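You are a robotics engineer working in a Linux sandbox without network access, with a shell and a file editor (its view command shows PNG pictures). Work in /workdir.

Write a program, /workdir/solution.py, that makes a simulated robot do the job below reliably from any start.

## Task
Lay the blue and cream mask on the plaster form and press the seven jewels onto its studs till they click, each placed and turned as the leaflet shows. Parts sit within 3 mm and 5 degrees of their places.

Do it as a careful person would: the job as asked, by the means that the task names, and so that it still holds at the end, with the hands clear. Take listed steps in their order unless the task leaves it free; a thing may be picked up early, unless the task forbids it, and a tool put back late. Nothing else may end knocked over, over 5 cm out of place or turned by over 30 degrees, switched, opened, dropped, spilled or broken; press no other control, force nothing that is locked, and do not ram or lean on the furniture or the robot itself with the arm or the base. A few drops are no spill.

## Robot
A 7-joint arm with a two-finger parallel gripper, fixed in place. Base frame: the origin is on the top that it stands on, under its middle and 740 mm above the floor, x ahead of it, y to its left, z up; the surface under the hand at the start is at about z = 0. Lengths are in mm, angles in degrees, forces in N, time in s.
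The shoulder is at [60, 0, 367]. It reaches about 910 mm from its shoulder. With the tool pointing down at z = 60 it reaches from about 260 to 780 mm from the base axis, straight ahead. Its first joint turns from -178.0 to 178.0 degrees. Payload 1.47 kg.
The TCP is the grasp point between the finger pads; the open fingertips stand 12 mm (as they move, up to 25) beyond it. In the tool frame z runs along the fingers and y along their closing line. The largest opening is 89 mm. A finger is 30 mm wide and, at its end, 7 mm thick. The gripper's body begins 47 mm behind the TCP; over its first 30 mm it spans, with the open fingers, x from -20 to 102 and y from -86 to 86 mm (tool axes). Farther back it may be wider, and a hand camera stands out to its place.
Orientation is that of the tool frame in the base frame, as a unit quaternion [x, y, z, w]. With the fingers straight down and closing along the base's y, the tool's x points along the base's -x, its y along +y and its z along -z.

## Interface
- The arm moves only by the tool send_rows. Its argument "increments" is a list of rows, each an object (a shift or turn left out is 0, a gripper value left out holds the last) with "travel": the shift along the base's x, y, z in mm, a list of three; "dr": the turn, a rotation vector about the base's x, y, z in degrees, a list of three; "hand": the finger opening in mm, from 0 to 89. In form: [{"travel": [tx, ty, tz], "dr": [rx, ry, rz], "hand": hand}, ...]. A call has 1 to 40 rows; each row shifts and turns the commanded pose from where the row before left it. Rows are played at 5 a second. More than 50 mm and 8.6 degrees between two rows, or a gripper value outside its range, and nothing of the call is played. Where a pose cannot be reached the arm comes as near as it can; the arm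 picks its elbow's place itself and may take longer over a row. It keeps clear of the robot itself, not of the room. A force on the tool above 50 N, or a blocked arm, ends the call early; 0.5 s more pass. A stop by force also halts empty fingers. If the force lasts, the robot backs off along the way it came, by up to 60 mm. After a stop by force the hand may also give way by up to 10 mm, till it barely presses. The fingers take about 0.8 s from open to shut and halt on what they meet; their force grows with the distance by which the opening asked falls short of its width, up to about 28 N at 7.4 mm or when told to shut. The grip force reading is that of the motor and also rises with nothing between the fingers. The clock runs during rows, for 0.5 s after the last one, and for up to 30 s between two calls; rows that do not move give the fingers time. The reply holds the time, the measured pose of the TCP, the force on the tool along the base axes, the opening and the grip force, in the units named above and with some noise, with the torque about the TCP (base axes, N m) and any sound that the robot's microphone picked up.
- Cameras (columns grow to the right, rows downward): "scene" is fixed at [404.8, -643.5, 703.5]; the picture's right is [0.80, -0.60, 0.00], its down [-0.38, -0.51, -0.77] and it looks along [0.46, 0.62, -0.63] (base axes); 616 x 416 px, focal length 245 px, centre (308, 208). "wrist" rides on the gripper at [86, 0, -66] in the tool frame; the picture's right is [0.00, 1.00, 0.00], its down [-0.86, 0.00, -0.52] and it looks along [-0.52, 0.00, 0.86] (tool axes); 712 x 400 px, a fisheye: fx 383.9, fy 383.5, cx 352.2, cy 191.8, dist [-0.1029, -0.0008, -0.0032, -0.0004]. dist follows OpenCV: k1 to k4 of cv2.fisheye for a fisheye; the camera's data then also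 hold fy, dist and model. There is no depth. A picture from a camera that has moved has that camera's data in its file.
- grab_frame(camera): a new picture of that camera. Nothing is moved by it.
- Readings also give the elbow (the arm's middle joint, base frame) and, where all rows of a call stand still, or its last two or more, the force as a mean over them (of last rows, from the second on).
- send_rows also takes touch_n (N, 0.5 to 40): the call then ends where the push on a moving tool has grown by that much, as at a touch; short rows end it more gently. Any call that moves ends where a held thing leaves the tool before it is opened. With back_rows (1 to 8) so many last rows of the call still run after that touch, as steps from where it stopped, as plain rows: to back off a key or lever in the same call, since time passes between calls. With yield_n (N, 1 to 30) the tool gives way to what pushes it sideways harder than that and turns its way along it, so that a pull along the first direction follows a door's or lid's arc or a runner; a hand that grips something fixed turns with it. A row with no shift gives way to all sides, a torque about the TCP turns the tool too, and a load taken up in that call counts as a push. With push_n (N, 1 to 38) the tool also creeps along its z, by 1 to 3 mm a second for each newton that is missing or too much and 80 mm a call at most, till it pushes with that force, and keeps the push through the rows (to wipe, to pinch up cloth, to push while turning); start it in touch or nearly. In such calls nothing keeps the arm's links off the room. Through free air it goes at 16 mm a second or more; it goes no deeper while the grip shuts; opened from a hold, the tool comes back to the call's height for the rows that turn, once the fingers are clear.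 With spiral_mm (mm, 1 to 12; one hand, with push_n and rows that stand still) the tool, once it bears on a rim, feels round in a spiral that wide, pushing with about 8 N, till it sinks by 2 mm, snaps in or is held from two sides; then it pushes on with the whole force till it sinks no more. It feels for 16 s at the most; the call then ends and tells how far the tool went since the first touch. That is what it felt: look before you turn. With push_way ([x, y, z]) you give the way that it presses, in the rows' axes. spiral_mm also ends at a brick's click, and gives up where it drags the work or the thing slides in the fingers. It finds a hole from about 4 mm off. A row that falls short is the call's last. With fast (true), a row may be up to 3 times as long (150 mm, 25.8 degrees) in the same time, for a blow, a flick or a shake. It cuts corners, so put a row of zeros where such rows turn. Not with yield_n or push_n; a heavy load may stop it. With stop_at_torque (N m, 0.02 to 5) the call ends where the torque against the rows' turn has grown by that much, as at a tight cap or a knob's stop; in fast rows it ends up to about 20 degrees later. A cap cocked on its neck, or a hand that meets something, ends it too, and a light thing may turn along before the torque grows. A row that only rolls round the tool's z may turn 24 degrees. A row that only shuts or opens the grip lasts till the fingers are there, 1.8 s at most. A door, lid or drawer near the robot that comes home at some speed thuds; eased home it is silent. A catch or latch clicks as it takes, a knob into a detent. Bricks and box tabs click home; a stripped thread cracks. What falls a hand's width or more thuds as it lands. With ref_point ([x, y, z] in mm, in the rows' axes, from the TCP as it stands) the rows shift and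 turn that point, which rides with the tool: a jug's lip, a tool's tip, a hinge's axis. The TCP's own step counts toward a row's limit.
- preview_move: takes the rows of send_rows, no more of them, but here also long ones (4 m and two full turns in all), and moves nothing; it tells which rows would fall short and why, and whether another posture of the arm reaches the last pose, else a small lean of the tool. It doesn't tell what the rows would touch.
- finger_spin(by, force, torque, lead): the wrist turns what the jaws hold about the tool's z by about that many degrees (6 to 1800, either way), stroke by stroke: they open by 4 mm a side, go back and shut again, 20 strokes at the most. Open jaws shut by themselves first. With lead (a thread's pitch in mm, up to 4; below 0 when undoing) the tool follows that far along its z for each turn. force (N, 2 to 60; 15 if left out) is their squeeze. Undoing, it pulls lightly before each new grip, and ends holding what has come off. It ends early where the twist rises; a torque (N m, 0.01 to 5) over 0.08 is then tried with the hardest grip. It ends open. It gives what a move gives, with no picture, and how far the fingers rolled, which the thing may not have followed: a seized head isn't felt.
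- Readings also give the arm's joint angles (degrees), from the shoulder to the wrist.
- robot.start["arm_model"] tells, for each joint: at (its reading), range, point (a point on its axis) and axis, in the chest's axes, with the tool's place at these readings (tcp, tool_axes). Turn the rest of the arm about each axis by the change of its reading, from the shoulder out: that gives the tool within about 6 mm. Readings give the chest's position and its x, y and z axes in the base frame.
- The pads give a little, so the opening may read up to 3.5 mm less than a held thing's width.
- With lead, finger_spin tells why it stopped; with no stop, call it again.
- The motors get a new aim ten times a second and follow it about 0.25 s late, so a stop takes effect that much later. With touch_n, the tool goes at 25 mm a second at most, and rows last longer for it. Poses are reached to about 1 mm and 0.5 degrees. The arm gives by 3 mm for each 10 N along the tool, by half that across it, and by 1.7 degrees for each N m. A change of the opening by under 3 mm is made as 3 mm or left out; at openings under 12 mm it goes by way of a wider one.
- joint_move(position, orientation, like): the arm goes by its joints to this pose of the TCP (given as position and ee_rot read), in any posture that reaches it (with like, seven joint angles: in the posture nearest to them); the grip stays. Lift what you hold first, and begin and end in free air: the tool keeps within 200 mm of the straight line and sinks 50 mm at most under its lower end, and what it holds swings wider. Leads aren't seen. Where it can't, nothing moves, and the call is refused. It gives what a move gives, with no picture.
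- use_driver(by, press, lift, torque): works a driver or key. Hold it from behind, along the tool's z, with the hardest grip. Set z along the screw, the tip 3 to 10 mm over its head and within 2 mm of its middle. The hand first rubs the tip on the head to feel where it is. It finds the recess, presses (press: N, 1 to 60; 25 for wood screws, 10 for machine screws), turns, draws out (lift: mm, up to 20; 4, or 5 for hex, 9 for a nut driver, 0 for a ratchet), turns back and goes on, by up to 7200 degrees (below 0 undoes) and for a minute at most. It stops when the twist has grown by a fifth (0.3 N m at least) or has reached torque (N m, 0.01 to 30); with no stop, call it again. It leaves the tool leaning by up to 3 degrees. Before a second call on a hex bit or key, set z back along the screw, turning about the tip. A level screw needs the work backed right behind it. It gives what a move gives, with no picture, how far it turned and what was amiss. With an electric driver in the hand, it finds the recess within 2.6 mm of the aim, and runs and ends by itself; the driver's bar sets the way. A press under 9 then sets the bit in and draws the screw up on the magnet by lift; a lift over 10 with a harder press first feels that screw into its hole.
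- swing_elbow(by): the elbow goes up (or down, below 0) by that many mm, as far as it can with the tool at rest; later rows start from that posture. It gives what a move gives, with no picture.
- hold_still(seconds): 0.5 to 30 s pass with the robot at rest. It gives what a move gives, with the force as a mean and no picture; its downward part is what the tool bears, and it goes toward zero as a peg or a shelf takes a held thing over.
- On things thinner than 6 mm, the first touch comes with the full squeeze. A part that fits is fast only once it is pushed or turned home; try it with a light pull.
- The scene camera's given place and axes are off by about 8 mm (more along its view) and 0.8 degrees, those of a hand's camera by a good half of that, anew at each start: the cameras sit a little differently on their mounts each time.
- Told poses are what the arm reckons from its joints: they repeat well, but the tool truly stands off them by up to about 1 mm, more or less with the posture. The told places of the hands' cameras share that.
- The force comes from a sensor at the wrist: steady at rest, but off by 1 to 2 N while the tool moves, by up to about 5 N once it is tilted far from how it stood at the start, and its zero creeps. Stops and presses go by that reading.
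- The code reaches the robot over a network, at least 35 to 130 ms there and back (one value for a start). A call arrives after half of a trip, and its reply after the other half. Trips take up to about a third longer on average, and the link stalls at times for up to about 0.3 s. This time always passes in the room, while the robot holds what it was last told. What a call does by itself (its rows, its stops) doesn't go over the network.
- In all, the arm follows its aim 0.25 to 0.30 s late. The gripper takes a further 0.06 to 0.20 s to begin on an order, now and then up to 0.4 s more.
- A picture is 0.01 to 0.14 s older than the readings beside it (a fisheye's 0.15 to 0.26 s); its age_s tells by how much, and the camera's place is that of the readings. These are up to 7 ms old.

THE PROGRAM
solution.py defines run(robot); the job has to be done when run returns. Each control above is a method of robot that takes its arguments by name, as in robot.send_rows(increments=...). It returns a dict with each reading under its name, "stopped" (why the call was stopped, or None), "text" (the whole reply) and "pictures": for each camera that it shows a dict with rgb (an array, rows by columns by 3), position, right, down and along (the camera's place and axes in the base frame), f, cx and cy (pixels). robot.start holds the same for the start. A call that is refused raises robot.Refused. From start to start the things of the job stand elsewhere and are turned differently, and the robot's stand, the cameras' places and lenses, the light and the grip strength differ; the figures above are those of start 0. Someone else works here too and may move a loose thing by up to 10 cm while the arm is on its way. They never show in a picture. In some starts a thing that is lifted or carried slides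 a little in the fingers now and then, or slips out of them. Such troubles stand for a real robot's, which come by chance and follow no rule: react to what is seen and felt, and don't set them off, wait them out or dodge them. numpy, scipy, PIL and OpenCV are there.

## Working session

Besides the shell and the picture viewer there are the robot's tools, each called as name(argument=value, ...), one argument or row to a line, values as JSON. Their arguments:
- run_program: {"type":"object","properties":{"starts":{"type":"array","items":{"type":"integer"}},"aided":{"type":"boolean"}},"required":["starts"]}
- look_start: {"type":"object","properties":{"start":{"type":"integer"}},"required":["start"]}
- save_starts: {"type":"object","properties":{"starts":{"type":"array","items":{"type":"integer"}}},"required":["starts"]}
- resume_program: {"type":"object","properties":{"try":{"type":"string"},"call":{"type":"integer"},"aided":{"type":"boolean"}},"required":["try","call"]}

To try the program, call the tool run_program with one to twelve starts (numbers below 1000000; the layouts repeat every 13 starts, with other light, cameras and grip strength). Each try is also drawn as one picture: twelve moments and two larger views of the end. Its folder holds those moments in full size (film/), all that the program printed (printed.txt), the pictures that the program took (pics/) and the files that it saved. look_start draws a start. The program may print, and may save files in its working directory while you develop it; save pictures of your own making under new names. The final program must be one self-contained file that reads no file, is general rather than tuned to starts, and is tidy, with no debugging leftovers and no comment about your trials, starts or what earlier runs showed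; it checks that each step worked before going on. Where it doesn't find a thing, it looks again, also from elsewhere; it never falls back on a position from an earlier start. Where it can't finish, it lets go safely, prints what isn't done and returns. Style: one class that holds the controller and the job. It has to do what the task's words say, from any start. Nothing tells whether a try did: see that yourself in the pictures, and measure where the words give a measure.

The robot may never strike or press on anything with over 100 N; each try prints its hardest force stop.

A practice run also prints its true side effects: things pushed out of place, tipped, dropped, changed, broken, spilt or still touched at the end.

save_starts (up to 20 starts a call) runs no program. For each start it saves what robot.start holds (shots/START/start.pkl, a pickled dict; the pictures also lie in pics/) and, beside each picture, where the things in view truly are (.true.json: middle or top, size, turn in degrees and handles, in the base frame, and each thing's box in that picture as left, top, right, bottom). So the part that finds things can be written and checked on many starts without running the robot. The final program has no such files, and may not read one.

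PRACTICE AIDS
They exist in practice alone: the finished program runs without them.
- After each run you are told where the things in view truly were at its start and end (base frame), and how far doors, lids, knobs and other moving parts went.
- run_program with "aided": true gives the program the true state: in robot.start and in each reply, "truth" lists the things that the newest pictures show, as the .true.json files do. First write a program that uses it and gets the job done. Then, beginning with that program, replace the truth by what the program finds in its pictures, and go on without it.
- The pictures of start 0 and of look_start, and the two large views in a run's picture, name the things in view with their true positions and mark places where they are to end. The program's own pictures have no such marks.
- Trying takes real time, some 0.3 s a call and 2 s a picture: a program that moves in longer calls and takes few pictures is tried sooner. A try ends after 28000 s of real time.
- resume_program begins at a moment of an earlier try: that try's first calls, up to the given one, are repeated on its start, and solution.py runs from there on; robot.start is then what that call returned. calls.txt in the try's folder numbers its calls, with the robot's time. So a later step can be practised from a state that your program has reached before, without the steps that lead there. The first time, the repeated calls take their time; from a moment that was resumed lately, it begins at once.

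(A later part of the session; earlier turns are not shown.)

run_program(
  starts=[117,118,119,120,121,122,123,124,125,127],
  aided=true,
)

```text
start 117: the program ran to its end; ended at 1221 s after 753 calls; force stops 0; side effects: none; picture: runs/048_start117/film.png
truly, at the start (base frame, mm): plaster face form middle [249.0, 519.0, 37.0], turned -42.0 degrees; blue and cream mask middle [334.0, 765.0, 32.0], turned 98.0 degrees; red teardrop jewel middle [449.0, 264.0, 7.0], turned -135.0 degrees; green pointed jewel middle [267.0, 299.0, 16.0], turned -166.0 degrees; green pointed jewel middle [231.0, 206.0, 16.0], turned -24.0 degrees; purple round jewel middle [307.0, 315.0, 16.0], turned 1.0 degrees; purple round jewel middle [405.0, 496.0, 16.0], turned -14.0 degrees; orange square jewel middle [167.0, 315.0, 16.0], turned -175.0 degrees; orange square jewel middle [322.0, 149.0, 16.0], turned 106.0 degrees; jewel project board middle [295.0, 540.0, 5.0], turned -90.0 degrees; jewel leaflet middle [571.0, 543.0, 133.0], turned -94.0 degrees
truly, at the end (base frame, mm): plaster face form middle [248.0, 520.0, 37.0], turned -42.0 degrees; blue and cream mask middle [250.0, 522.0, 46.0], turned -42.0 degrees; red teardrop jewel middle [267.0, 541.0, 67.0], turned -43.0 degrees; green pointed jewel middle [232.0, 561.0, 64.0], turned -42.0 degrees; green pointed jewel middle [291.0, 509.0, 64.0], turned 138.0 degrees; purple round jewel middle [202.0, 584.0, 51.0], turned 101.0 degrees; purple round jewel middle [317.0, 482.0, 51.0], turned 61.0 degrees; orange square jewel middle [188.0, 534.0, 61.0], turned 139.0 degrees; orange square jewel middle [269.0, 462.0, 61.0], turned 138.0 degrees; jewel project board middle [295.0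, 540.0, 5.0], turned -90.0 degrees; jewel leaflet middle [571.0, 543.0, 133.0], turned -94.0 degrees
Done: the mask is on the form with all seven jewels.

start 118: the program ran to its end; ended at 1025 s after 651 calls; force stops 0; side effects: none; picture: runs/048_start118/film.png
truly, at the start (base frame, mm): plaster face form middle [425.0, 155.0, 36.0], turned -79.0 degrees; blue and cream mask middle [145.0, 315.0, 32.0], turned -174.0 degrees; red teardrop jewel middle [710.0, 171.0, 16.0], turned 150.0 degrees; green pointed jewel middle [635.0, 229.0, 16.0], turned -34.0 degrees; green pointed jewel middle [722.0, 403.0, 16.0], turned -168.0 degrees; purple round jewel middle [653.0, 406.0, 16.0], turned 177.0 degrees; purple round jewel middle [426.0, 292.0, 16.0], turned -39.0 degrees; orange square jewel middle [712.0, 251.0, 16.0], turned -78.0 degrees; orange square jewel middle [517.0, 268.0, 16.0], turned 127.0 degrees; jewel leaflet middle [333.0, 569.0, 133.0], turned -1.0 degrees; jewel project board middle [380.0, 289.0, 5.0], turned 2.0 degrees
truly, at the end (base frame, mm): plaster face form middle [425.0, 155.0, 36.0], turned -79.0 degrees; blue and cream mask middle [427.0, 155.0, 46.0], turned -79.0 degrees; red teardrop jewel middle [453.0, 158.0, 67.0], turned -80.0 degrees; green pointed jewel middle [438.0, 195.0, 68.0], turned 100.0 degrees; green pointed jewel middle [452.0, 118.0, 61.0], turned -80.0 degrees; purple round jewel middle [428.0, 232.0, 58.0], turned 65.0 degrees; purple round jewel middle [456.0, 82.0, 44.0], turned 21.0 degrees; orange square jewel middle [386.0, 200.0, 65.0], turned -81.0 degrees; orange square jewel middle [406.0, 95.0, 55.0], turned 100.0 degrees; jewel project board middle [380.0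, 289.0, 5.0], turned 2.0 degrees; jewel leaflet middle [333.0, 569.0, 133.0], turned -1.0 degrees
Done: the mask is on the form with all seven jewels.

start 119: the program ran to its end; ended at 1511 s after 954 calls; force stops 1, the hardest at 88 N; side effects: none; picture: runs/048_start119/film.png
truly, at the start (base frame, mm): plaster face form middle [418.0, 174.0, 37.0], turned -147.0 degrees; blue and cream mask middle [120.0, 260.0, 32.0], turned 8.0 degrees; red teardrop jewel middle [653.0, 366.0, 16.0], turned -45.0 degrees; green pointed jewel middle [773.0, 271.0, 13.0], turned 18.0 degrees; green pointed jewel middle [568.0, 218.0, 16.0], turned -37.0 degrees; purple round jewel middle [697.0, 190.0, 16.0], turned -170.0 degrees; purple round jewel middle [582.0, 352.0, 16.0], turned -124.0 degrees; orange square jewel middle [731.0, 327.0, 16.0], turned 174.0 degrees; orange square jewel middle [633.0, 458.0, 8.0], turned 99.0 degrees; jewel project board middle [365.0, 288.0, 5.0], turned 2.0 degrees
truly, at the end (base frame, mm): plaster face form middle [419.0, 175.0, 37.0], turned -147.0 degrees; blue and cream mask middle [421.0, 173.0, 46.0], turned -147.0 degrees; red teardrop jewel middle [435.0, 151.0, 67.0], turned -146.0 degrees; green pointed jewel middle [463.0, 179.0, 64.0], turned 32.0 degrees; green pointed jewel middle [398.0, 137.0, 65.0], turned 33.0 degrees; purple round jewel middle [493.0, 203.0, 51.0], turned -109.0 degrees; purple round jewel middle [364.0, 118.0, 52.0], turned -120.0 degrees; orange square jewel middle [448.0, 229.0, 61.0], turned 124.0 degrees; orange square jewel middle [358.0, 170.0, 61.0], turned -58.0 degrees; jewel project board middle [366.0, 288.0, 5.0], turned 2.0 degrees; jewel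 leaflet middle [454.0, 575.0, 133.0], turned 2.0 degrees
Done: the mask is on the form with all seven jewels.

start 120: the program ran to its end; ended at 1237 s after 762 calls; force stops 0; side effects: none; picture: runs/048_start120/film.png
truly, at the start (base frame, mm): plaster face form middle [596.0, -157.0, 37.0], turned -85.0 degrees; blue and cream mask middle [820.0, -333.0, 32.0], turned -23.0 degrees; red teardrop jewel middle [287.0, -305.0, 16.0], turned 122.0 degrees; green pointed jewel middle [497.0, -242.0, 16.0], turned 6.0 degrees; green pointed jewel middle [359.0, -243.0, 16.0], turned 61.0 degrees; purple round jewel middle [467.0, -172.0, 16.0], turned -20.0 degrees; purple round jewel middle [370.0, -381.0, 16.0], turned -9.0 degrees; orange square jewel middle [208.0, -303.0, 16.0], turned -112.0 degrees; orange square jewel middle [260.0, -381.0, 16.0], turned -56.0 degrees; jewel leaflet middle [538.0, -566.0, 133.0], turned -178.0 degrees; jewel project board middle [576.0, -284.0, 5.0], turned -177.0 degrees
truly, at the end (base frame, mm): plaster face form middle [597.0, -158.0, 37.0], turned -85.0 degrees; blue and cream mask middle [599.0, -157.0, 47.0], turned -86.0 degrees; red teardrop jewel middle [625.0, -155.0, 68.0], turned -85.0 degrees; green pointed jewel middle [619.0, -195.0, 65.0], turned -87.0 degrees; green pointed jewel middle [614.0, -117.0, 65.0], turned 95.0 degrees; purple round jewel middle [608.0, -80.0, 51.0], turned -78.0 degrees; purple round jewel middle [619.0, -233.0, 52.0], turned -50.0 degrees; orange square jewel middle [563.0, -106.0, 60.0], turned 91.0 degrees; orange square jewel middle [571.0, -214.0, 61.0], turned 4.0 degrees; jewel project board middle [576.0, -284.0, 5.0], turned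 -177.0 degrees; jewel leaflet middle [538.0, -566.0, 133.0], turned -178.0 degrees
Done: the mask is on the form with all seven jewels.

start 121: the program ran to its end; ended at 1261 s after 787 calls; force stops 0; side effects: none; picture: runs/048_start121/film.png
truly, at the start (base frame, mm): plaster face form middle [310.0, 259.0, 37.0], turned 0.0 degrees; blue and cream mask middle [81.0, 368.0, 32.0], turned -176.0 degrees; red teardrop jewel middle [603.0, 357.0, 16.0], turned 110.0 degrees; green pointed jewel middle [447.0, 269.0, 16.0], turned -94.0 degrees; green pointed jewel middle [414.0, 177.0, 16.0], turned 2.0 degrees; purple round jewel middle [265.0, 134.0, 7.0], turned -59.0 degrees; purple round jewel middle [503.0, 400.0, 16.0], turned -127.0 degrees; orange square jewel middle [678.0, 303.0, 16.0], turned -128.0 degrees; orange square jewel middle [511.0, 204.0, 16.0], turned 104.0 degrees; jewel project board middle [310.0, 295.0, 5.0], turned 0.0 degrees; jewel leaflet middle [216.0, 575.0, 133.0], turned 3.0 degrees
truly, at the end (base frame, mm): plaster face form middle [311.0, 259.0, 37.0], turned 0.0 degrees; blue and cream mask middle [311.0, 261.0, 46.0], turned 0.0 degrees; red teardrop jewel middle [311.0, 287.0, 67.0], turned -1.0 degrees; green pointed jewel middle [272.0, 279.0, 64.0], turned 180.0 degrees; green pointed jewel middle [350.0, 279.0, 64.0], turned 0.0 degrees; purple round jewel middle [234.0, 276.0, 51.0], turned 5.0 degrees; purple round jewel middle [388.0, 275.0, 51.0], turned -172.0 degrees; orange square jewel middle [364.0, 229.0, 61.0], turned -90.0 degrees; orange square jewel middle [256.0, 229.0, 61.0], turned 178.0 degrees; jewel project board middle [310.0, 295.0, 5.0], turned 0.0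 degrees; jewel leaflet middle [216.0, 575.0, 133.0], turned 3.0 degrees
Done: the mask is on the form with all seven jewels.

start 122: the program ran to its end; ended at 1210 s after 768 calls; force stops 0; side effects: none; picture: runs/048_start122/film.png
truly, at the start (base frame, mm): plaster face form middle [302.0, 231.0, 37.0], turned -77.0 degrees; blue and cream mask middle [14.0, 276.0, 32.0], turned 6.0 degrees; red teardrop jewel middle [666.0, 295.0, 13.0], turned 111.0 degrees; green pointed jewel middle [187.0, 185.0, 16.0], turned 144.0 degrees; green pointed jewel middle [435.0, 159.0, 13.0], turned 59.0 degrees; purple round jewel middle [554.0, 258.0, 16.0], turned -50.0 degrees; purple round jewel middle [402.0, 288.0, 16.0], turned 36.0 degrees; orange square jewel middle [506.0, 350.0, 16.0], turned -145.0 degrees; orange square jewel middle [589.0, 361.0, 16.0], turned -106.0 degrees
truly, at the end (base frame, mm): plaster face form middle [302.0, 231.0, 37.0], turned -76.0 degrees; blue and cream mask middle [304.0, 232.0, 46.0], turned -76.0 degrees; red teardrop jewel middle [329.0, 238.0, 67.0], turned -76.0 degrees; green pointed jewel middle [331.0, 198.0, 64.0], turned -77.0 degrees; green pointed jewel middle [312.0, 274.0, 64.0], turned 103.0 degrees; purple round jewel middle [300.0, 310.0, 51.0], turned 24.0 degrees; purple round jewel middle [337.0, 160.0, 51.0], turned 92.0 degrees; orange square jewel middle [260.0, 277.0, 61.0], turned -167.0 degrees; orange square jewel middle [285.0, 172.0, 61.0], turned -165.0 degrees; jewel project board middle [260.0, 295.0, 5.0], turned 0.0 degrees; jewel leaflet middle [269.0, 581.0, 133.0], turned 0.0 degrees
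Done: the mask is on the form with all seven jewels.

start 123: the program ran to its end; ended at 996 s after 621 calls; force stops 0; side effects: none; picture: runs/048_start123/film.png
truly, at the start (base frame, mm): plaster face form middle [229.0, -336.0, 37.0], turned -46.0 degrees; blue and cream mask middle [256.0, -73.0, 32.0], turned -82.0 degrees; red teardrop jewel middle [192.0, -626.0, 16.0], turned 51.0 degrees; green pointed jewel middle [336.0, -637.0, 16.0], turned -77.0 degrees; green pointed jewel middle [238.0, -692.0, 16.0], turned -104.0 degrees; purple round jewel middle [191.0, -711.0, 16.0], turned 52.0 degrees; purple round jewel middle [363.0, -391.0, 16.0], turned 72.0 degrees; orange square jewel middle [395.0, -630.0, 16.0], turned -48.0 degrees; orange square jewel middle [294.0, -608.0, 16.0], turned -33.0 degrees; jewel leaflet middle [578.0, -424.0, 133.0], turned -88.0 degrees; jewel project board middle [285.0, -319.0, 5.0], turned -88.0 degrees
truly, at the end (base frame, mm): plaster face form middle [229.0, -336.0, 37.0], turned -46.0 degrees; blue and cream mask middle [230.0, -335.0, 47.0], turned -47.0 degrees; red teardrop jewel middle [249.0, -317.0, 68.0], turned -47.0 degrees; green pointed jewel middle [270.0, -350.0, 65.0], turned -46.0 degrees; green pointed jewel middle [216.0, -294.0, 65.0], turned -47.0 degrees; purple round jewel middle [188.0, -268.0, 51.0], turned 80.0 degrees; purple round jewel middle [294.0, -380.0, 52.0], turned 84.0 degrees; orange square jewel middle [244.0, -396.0, 61.0], turned -137.0 degrees; orange square jewel middle [170.0, -317.0, 60.0], turned -136.0 degrees; jewel project board middle [285.0, -319.0, 5.0], turned -88.0 degrees; jewel leaflet middle [578.0, -424.0, 133.0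], turned -88.0 degrees
Done: the mask is on the form with all seven jewels.

start 124: the program ran to its end; ended at 949 s after 570 calls; force stops 0; side effects: none; picture: runs/048_start124/film.png
truly, at the start (base frame, mm): plaster face form middle [566.0, 194.0, 37.0], turned -135.0 degrees; blue and cream mask middle [788.0, 313.0, 32.0], turned -122.0 degrees; red teardrop jewel middle [391.0, -142.0, 16.0], turned -121.0 degrees; green pointed jewel middle [492.0, 240.0, 16.0], turned -128.0 degrees; green pointed jewel middle [415.0, -105.0, 16.0], turned -2.0 degrees; purple round jewel middle [370.0, 10.0, 16.0], turned -98.0 degrees; purple round jewel middle [618.0, 57.0, 16.0], turned 42.0 degrees; orange square jewel middle [433.0, -39.0, 16.0], turned 167.0 degrees; orange square jewel middle [378.0, 166.0, 7.0], turned -24.0 degrees; jewel project board middle [592.0, 169.0, 5.0], turned -135.0 degrees; jewel leaflet middle [725.0, -73.0, 133.0], turned -140.0 degrees
truly, at the end (base frame, mm): plaster face form middle [567.0, 195.0, 37.0], turned -135.0 degrees; blue and cream mask middle [568.0, 194.0, 47.0], turned -135.0 degrees; red teardrop jewel middle [587.0, 175.0, 67.0], turned -134.0 degrees; green pointed jewel middle [554.0, 153.0, 65.0], turned 46.0 degrees; green pointed jewel middle [609.0, 209.0, 64.0], turned 45.0 degrees; purple round jewel middle [525.0, 129.0, 52.0], turned -55.0 degrees; purple round jewel middle [633.0, 238.0, 51.0], turned 87.0 degrees; orange square jewel middle [584.0, 254.0, 61.0], turned 135.0 degrees; orange square jewel middle [508.0, 178.0, 61.0], turned -45.0 degrees; jewel project board middle [592.0, 169.0, 5.0], turned -135.0 degrees; jewel leaflet middle [725.0, -73.0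, 133.0], turned -140.0 degrees
Done: the mask is on the form with all seven jewels.

start 125: the program ran to its end; ended at 1375 s after 839 calls; force stops 0; side effects: none; picture: runs/048_start125/film.png
truly, at the start (base frame, mm): plaster face form middle [429.0, -44.0, 37.0], turned 121.0 degrees; blue and cream mask middle [267.0, 103.0, 32.0], turned -37.0 degrees; red teardrop jewel middle [713.0, -304.0, 16.0], turned -141.0 degrees; green pointed jewel middle [593.0, -401.0, 8.0], turned 109.0 degrees; green pointed jewel middle [759.0, -125.0, 8.0], turned -64.0 degrees; purple round jewel middle [402.0, -187.0, 11.0], turned 8.0 degrees; purple round jewel middle [565.0, -141.0, 16.0], turned 22.0 degrees; orange square jewel middle [635.0, -231.0, 16.0], turned -97.0 degrees; orange square jewel middle [518.0, -329.0, 8.0], turned 18.0 degrees; jewel project board middle [460.0, -51.0, 5.0], turned -43.0 degrees
truly, at the end (base frame, mm): plaster face form middle [429.0, -45.0, 37.0], turned 122.0 degrees; blue and cream mask middle [428.0, -46.0, 46.0], turned 122.0 degrees; red teardrop jewel middle [405.0, -60.0, 67.0], turned 121.0 degrees; green pointed jewel middle [392.0, -22.0, 64.0], turned 120.0 degrees; green pointed jewel middle [433.0, -89.0, 64.0], turned 122.0 degrees; purple round jewel middle [455.0, -120.0, 51.0], turned -91.0 degrees; purple round jewel middle [374.0, 12.0, 51.0], turned -17.0 degrees; orange square jewel middle [426.0, 17.0, 61.0], turned -58.0 degrees; orange square jewel middle [483.0, -75.0, 61.0], turned 31.0 degrees; jewel project board middle [460.0, -51.0, 5.0], turned -43.0 degrees; jewel leaflet middle [705.0, 96.0, 133.0], turned -43.0 degrees
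Done: the mask is on the form with all seven jewels.

start 127: the program ran to its end; ended at 1400 s after 834 calls; force stops 0; side effects: none; picture: runs/048_start127/film.png
truly, at the start (base frame, mm): plaster face form middle [260.0, 259.0, 37.0], turned 0.0 degrees; blue and cream mask middle [14.0, 276.0, 32.0], turned 6.0 degrees; red teardrop jewel middle [657.0, 280.0, 16.0], turned -75.0 degrees; green pointed jewel middle [223.0, 139.0, 7.0], turned -27.0 degrees; green pointed jewel middle [582.0, 344.0, 16.0], turned -142.0 degrees; purple round jewel middle [392.0, 156.0, 11.0], turned -78.0 degrees; purple round jewel middle [420.0, 411.0, 16.0], turned 167.0 degrees; orange square jewel middle [514.0, 157.0, 11.0], turned -122.0 degrees; orange square jewel middle [406.0, 195.0, 16.0], turned -26.0 degrees; jewel leaflet middle [224.0, 572.0, 133.0], turned 2.0 degrees; jewel project board middle [260.0, 295.0, 5.0], turned 0.0 degrees
truly, at the end (base frame, mm): plaster face form middle [260.0, 259.0, 37.0], turned 0.0 degrees; blue and cream mask middle [260.0, 261.0, 46.0], turned 0.0 degrees; red teardrop jewel middle [260.0, 287.0, 67.0], turned -1.0 degrees; green pointed jewel middle [-61.0, 385.0, 16.0], turned 107.0 degrees; green pointed jewel middle [299.0, 279.0, 64.0], turned -179.0 degrees; purple round jewel middle [420.0, 411.0, 16.0], turned 167.0 degrees; orange square jewel middle [514.0, 157.0, 11.0], turned -122.0 degrees; orange square jewel middle [406.0, 195.0, 16.0], turned -26.0 degrees; jewel leaflet middle [224.0, 572.0, 133.0], turned 2.0 degrees; jewel project board middle [260.0, 295.0, 5.0], turned 0.0 degrees
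Traceback (most recent call last):
  File "solution.py", line 1983, in _work
    try: MaskJeweller.work(s)
         ~~~~~~~~~~~~~~~~~^^^
  File "solution.py", line 1857, in work
    raise RuntimeError(f"the next {kind} jewel could not be brought onto its stud")
RuntimeError: the next green jewel could not be brought onto its stud

Stopped: the next green jewel could not be brought onto its stud.
Not done: stud 3 lacks its green jewel; stud 4 lacks its purple jewel; stud 5 lacks its purple jewel; stud 6 lacks its orange jewel; stud 7 lacks its orange jewel.
```

```bash
cd /workdir; ls; cat dev/tr.sh; dev/tr.sh 048 | head -150
```

```text
dev
pics
runs
shots
solution.py
src
src_018
src_023
src_030
src_044
src_045
start0
#!/bin/bash
# compact summary of traces
cd /workdir
for d in "$@"; do for r in runs/$d*; do echo "== $r"; python3 - $r <<'F'
import sys,re
out=[]
for l in open(sys.argv[1]+'/trace.txt'):
    l=l.strip()
    n=re.match(r'\[(\d+)',l); n=n.group(1) if n else ''
    if ' press top True' in l: out.append('C'+re.search(r'(\d+):[-\d.]+!',l).group(1))
    elif ' press top' in l: out.append('\n  '+l[:150]+'\n')
    elif ' press seat' in l:
        z=float(re.search(r'3:([-\d.]+)!? ->',l).group(1)); out.append('| s%.1f%s'%(z,'C' if 'True' in l else ''))
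    elif ' misfit ' in l and 'NONE' not in l:
        m=re.search(r'(\d): ([\d.]+)/([-\d.]+) (.*)',l); t=re.search(r'{(-?\d+) t(\d+) z(\d+)',l)
        out.append('m%s/%s'%(m.group(3),t.group(1) if t else '?'))
    elif 'let go' in l: out.append('put%s'%re.search(r'\((\d+)',l).group(1))
    elif ' slide ' in l:
        v=float(l.split()[2]); 
        if v>=1.2: out.append('slide%.1f'%v)
    elif 'HEARD' in l: out.append('[%s]%s'%(n,l.split('HEARD')[1]))
    elif 'left the tool' in l and 'play' in l: out.append('[%s]slip'%n)
    elif 'left the tool' in l: pass
    elif 'topple' in l: out.append('topple')
    elif 'tow_mask' in l: out.append('tow')
    elif 'carry_mask' in l: out.append('carry')
    elif 'look_round' in l: out.append('search')
    elif re.search('FAILED|NONE|stopped|take False|fmt failed',l): out.append('\n  '+re.sub('the force on the tool changed.*','touch',l)[:130]+'\n')
print(' '.join(out)); print('  END', [l for l in open(sys.argv[1]+'/trace.txt') if ' inspect ' in l or 'find_form' in l][-1].split('inspect')[-1].strip()[:130])
F
done; done
== runs/048_start117
carry put81 put89 
  [207|48] take False want 28.5 got 24.0
 
  [207|48] take_jewel FAILED (0.83, [0.3, 0.7])
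 
  [216|51] plan_righting NONE
 topple put0 | s-0.4 m-0.5/0 C28 | s-0.7 m0.1/0 C38 | s-1.0 m0.0/1 C19 | s-0.9 m0.0/0 C28 slide1.3 put0 | s1.1C m0.0/0 | s-0.5 m-3.6/-3 m-0.2/0 C19 | s0.2 m-1.7/0 C28
  END {-1 t0 z60} {0 t0 z58} {0 t0 z58} {0 t0 z45} {0 t0 z45} {0 t0 z54} {1 t0 z54} least share 0.59
== runs/048_start118
carry | s-1.4 m-0.2/0 C28 put0 slide1.6 put0 | s-1.0 m0.4/-1 C19 | s1.3 m-1.9/-1 C19 | s-1.1 m0.0/0 C19 | s5.5 m0.0/0 C19 | s0.2 m-0.3/0 C19 | s2.9 m-13.1/-12 m-0.7/-1 C28
  END {-1 t5 z59} {-1 t5 z53} {-1 t5 z60} {0 t5 z37} {0 t5 z50} {-1 t5 z47} {-2 t5 z57} least share 0.56
== runs/048_start119
[125]slip carry 
  [139|39] measure_mask NONE 0.05
 search [172]slip carry 
  [186|49] measure_mask NONE 0.03
 
  [186|49] measure_mask NONE 0.17
 
  [186|49] measure_mask NONE 0.16
 
  [186|49] measure_mask NONE 0.12
 search 
  [206|55] measure_mask NONE 0.20
 carry | s0.7 m0.8/1 C28 | s1.3 m2.4/3 m2.1/2 m-0.1/0 C28 put0 | s2.5C m-1.1/-1 | s4.6 m0.0/0 C28 | s-2.0 
  [567|102] check_fit NONE
 | s-2.2 m0.0/0 
  [635|113] play stopped: stopped in row 3: the force on the tool passed its limit at 88 N (the readings are from after the stop); t
 
  [639] press top False t:-6.3 t:-1.5 10:0.1 19:8.6 28:14.4 38:26.1 28:33.3 19:33.6 10:34.1 3:33.9 -> [32.4  3.  33.9] [ 0.2 -1.   0.2]
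 | s1.1 m0.0/0 C19 put74 slide4.6 put1 | s0.4 m-1.6/-1 C28 search | s2.1 m-0.2/1 C28
  END {1 t0 z60} {0 t0 z58} {-1 t0 z58} {0 t0 z45} {0 t0 z45} {-1 t0 z54} {1 t0 z54} least share 0.57
== runs/048_start120
carry | s-1.0 m0.8/1 C38 | s-0.4 m-0.9/-1 C19 | s2.5 m-1.0/0 C28 | s-0.4 m0.0/0 C19 | s6.8 m0.0/0 C19 [446]slip | s-0.2 m-0.8/0 C28 | s4.4 
  [563|97] check_fit NONE
 search search put74 slide1.6 put0 | s4.7 m-1.3/-1 C28
  END {1 t0 z61} {-1 t0 z58} {1 t0 z58} {0 t0 z45} {0 t0 z45} {0 t0 z54} {-3 t0 z54} least share 0.57
== runs/048_start121
carry | s-1.0 m-0.8/-1 C28 | s-1.5 m0.4/0 C28 | s-1.5 m0.3/0 C28 | s-0.5 m0.0/0 C28 put81 
  [420|74] travel FAILED [-121.1  397.8   67.9] yaw 84.8 tilt 172.0 None
 
  [420|74] take_jewel FAILED (0.65, [0.3, 0.1])
 
  [429|76] travel FAILED [-190.7  394.8   44.8] yaw -4.9 tilt 113.9 None
 
  [432|76] travel FAILED [-219.   397.3   85.4] yaw -4.9 tilt 113.9 None
 put1 put0 put0 | s-1.3 m-0.0/0 C28 | s-1.1 m0.2/0 C28 slide1.6 put0 | s-1.3 m-1.6/-1 C19
  END {-1 t0 z60} {0 t0 z58} {0 t0 z58} {0 t0 z45} {0 t0 z45} {0 t0 z54} {-2 t0 z54} least share 0.53
== runs/048_start122
tow carry [172]slip put32 put81 
  [231|51] take False want 28.5 got 23.7
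 
  [231|51] take_jewel FAILED (0.91, [0.3, 0.5])
 put74 | s-0.6 m0.5/0 C19 put0 | s-1.1 m0.1/0 C19 put8 | s-1.0 m-0.7/-1 C19 | s-1.2 m0.0/0 C19 | s-2.4 m0.0/0 C19 | s-0.7 m0.5/1 C10 
  [689|118] take_jewel FAILED (-0.98, [0.0, 0.0])
 | s-1.0 m-0.1/-1 C19
  END {0 t0 z60} {-1 t0 z58} {-1 t0 z58} {0 t0 z45} {0 t0 z45} {1 t0 z54} {-1 t0 z54} least share 0.53
== runs/048_start123
carry | s-0.1 m2.3/2 m0.2/0 C19 | s-1.7 m-2.2/-2 m-2.7/-3 m0.4/0 C28 | s-1.2 m0.4/0 C19 | s-1.2 m0.0/0 C28 | s-0.9 m-0.0/0 C28 | s-0.9 m-0.0/0 C28 | s-1.0 m0.2/0 C28
  END {0 t0 z61} {1 t0 z58} {0 t0 z58} {0 t0 z45} {0 t0 z45} {0 t0 z54} {1 t0 z54} least share 0.58
== runs/048_start124
carry | s-0.7 m0.9/1 C28 put0 | s-0.8 m1.2/1 C19 | s0.7C m-0.4/0 | s-0.5 m-0.0/0 C19 | s-1.1 m0.0/0 C28 | s-0.2 m-0.3/1 C10 | s-0.8 m-0.6/0 C28
  END {1 t0 z61} {1 t0 z58} {0 t0 z58} {0 t0 z45} {0 t0 z45} {0 t0 z54} {0 t0 z54} least share 0.57
== runs/048_start125
carry | s-0.3 m0.0/0 C28 put33 | s-0.5 m-1.6/-2 C28 put90 
  [328|64] take False want 27.8 got 0.0
 
  [328|64] take_jewel FAILED (0.77, [1.3, 0.8])
 put73 | s-0.5 m-0.2/0 C28 | s-0.5 m0.0/0 C28 
  [507|90] play stopped: stopped in row 7: touch
 put0 | s1.0C m-0.0/0 | s0.2 m0.5/0 C28 put74 
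  [662|114] take_jewel FAILED (-0.53, [2.3, 0.4])
 
  [676|118] take_jewel FAILED (-0.37, [1.4, 0.2])
 put74 put74 put74 | s0.4 m0.9/0 C19
  END {-1 t0 z60} {-2 t0 z58} {0 t0 z58} {0 t0 z45} {0 t0 z45} {0 t0 z54} {-1 t0 z54} least share 0.44
== runs/048_start127

  [118|33] take False want 4.0 got 0.0
 tow tow carry | s-0.5 m-0.8/-1 C19 | s-1.4 m1.4/1 C28 put74 put0 put0 put1 put0 put1 
  [508|91] travel FAILED [-64.4 393.5  76.9] yaw 106.8 tilt 172.0 None
 
  [508|91] take_jewel FAILED (0.83, [0.3, 0.0])
 put0 put1 
  [587|104] travel FAILED [-63.8 392.4  76.9] yaw 107.2 tilt 172.0 None
 
  [587|104] take_jewel FAILED (0.83, [0.3, 0.1])
 put0 put0 
  [666|117] travel FAILED [-64.3 393.1  76.9] yaw 106.6 tilt 172.0 None
 
  [666|117] take_jewel FAILED (0.83, [0.3, 0.1])
 put0 
  [711|125] travel FAILED [-63.4 393.1  76.9] yaw 107.3 tilt 172.0 None
 
  [711|125] take_jewel FAILED (0.83, [0.2, 0.1])
 put0 
  [756|133] travel FAILED [-64.1 393.3  76.9] yaw 107.7 tilt 172.0 None
 
  [756|133] take_jewel FAILED (0.82, [0.2, 0.2])
 put0 
  [801|141] travel FAILED [-62.7 391.   76.9] yaw 108.1 tilt 172.0 None
 
  [801|141] take_jewel FAILED (0.83, [0.3, 0.1])
 put0 
  FAILED Traceback (most recent call last):

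  END {-1 t0 z60} {1 t0 z58} least share 0.70
```

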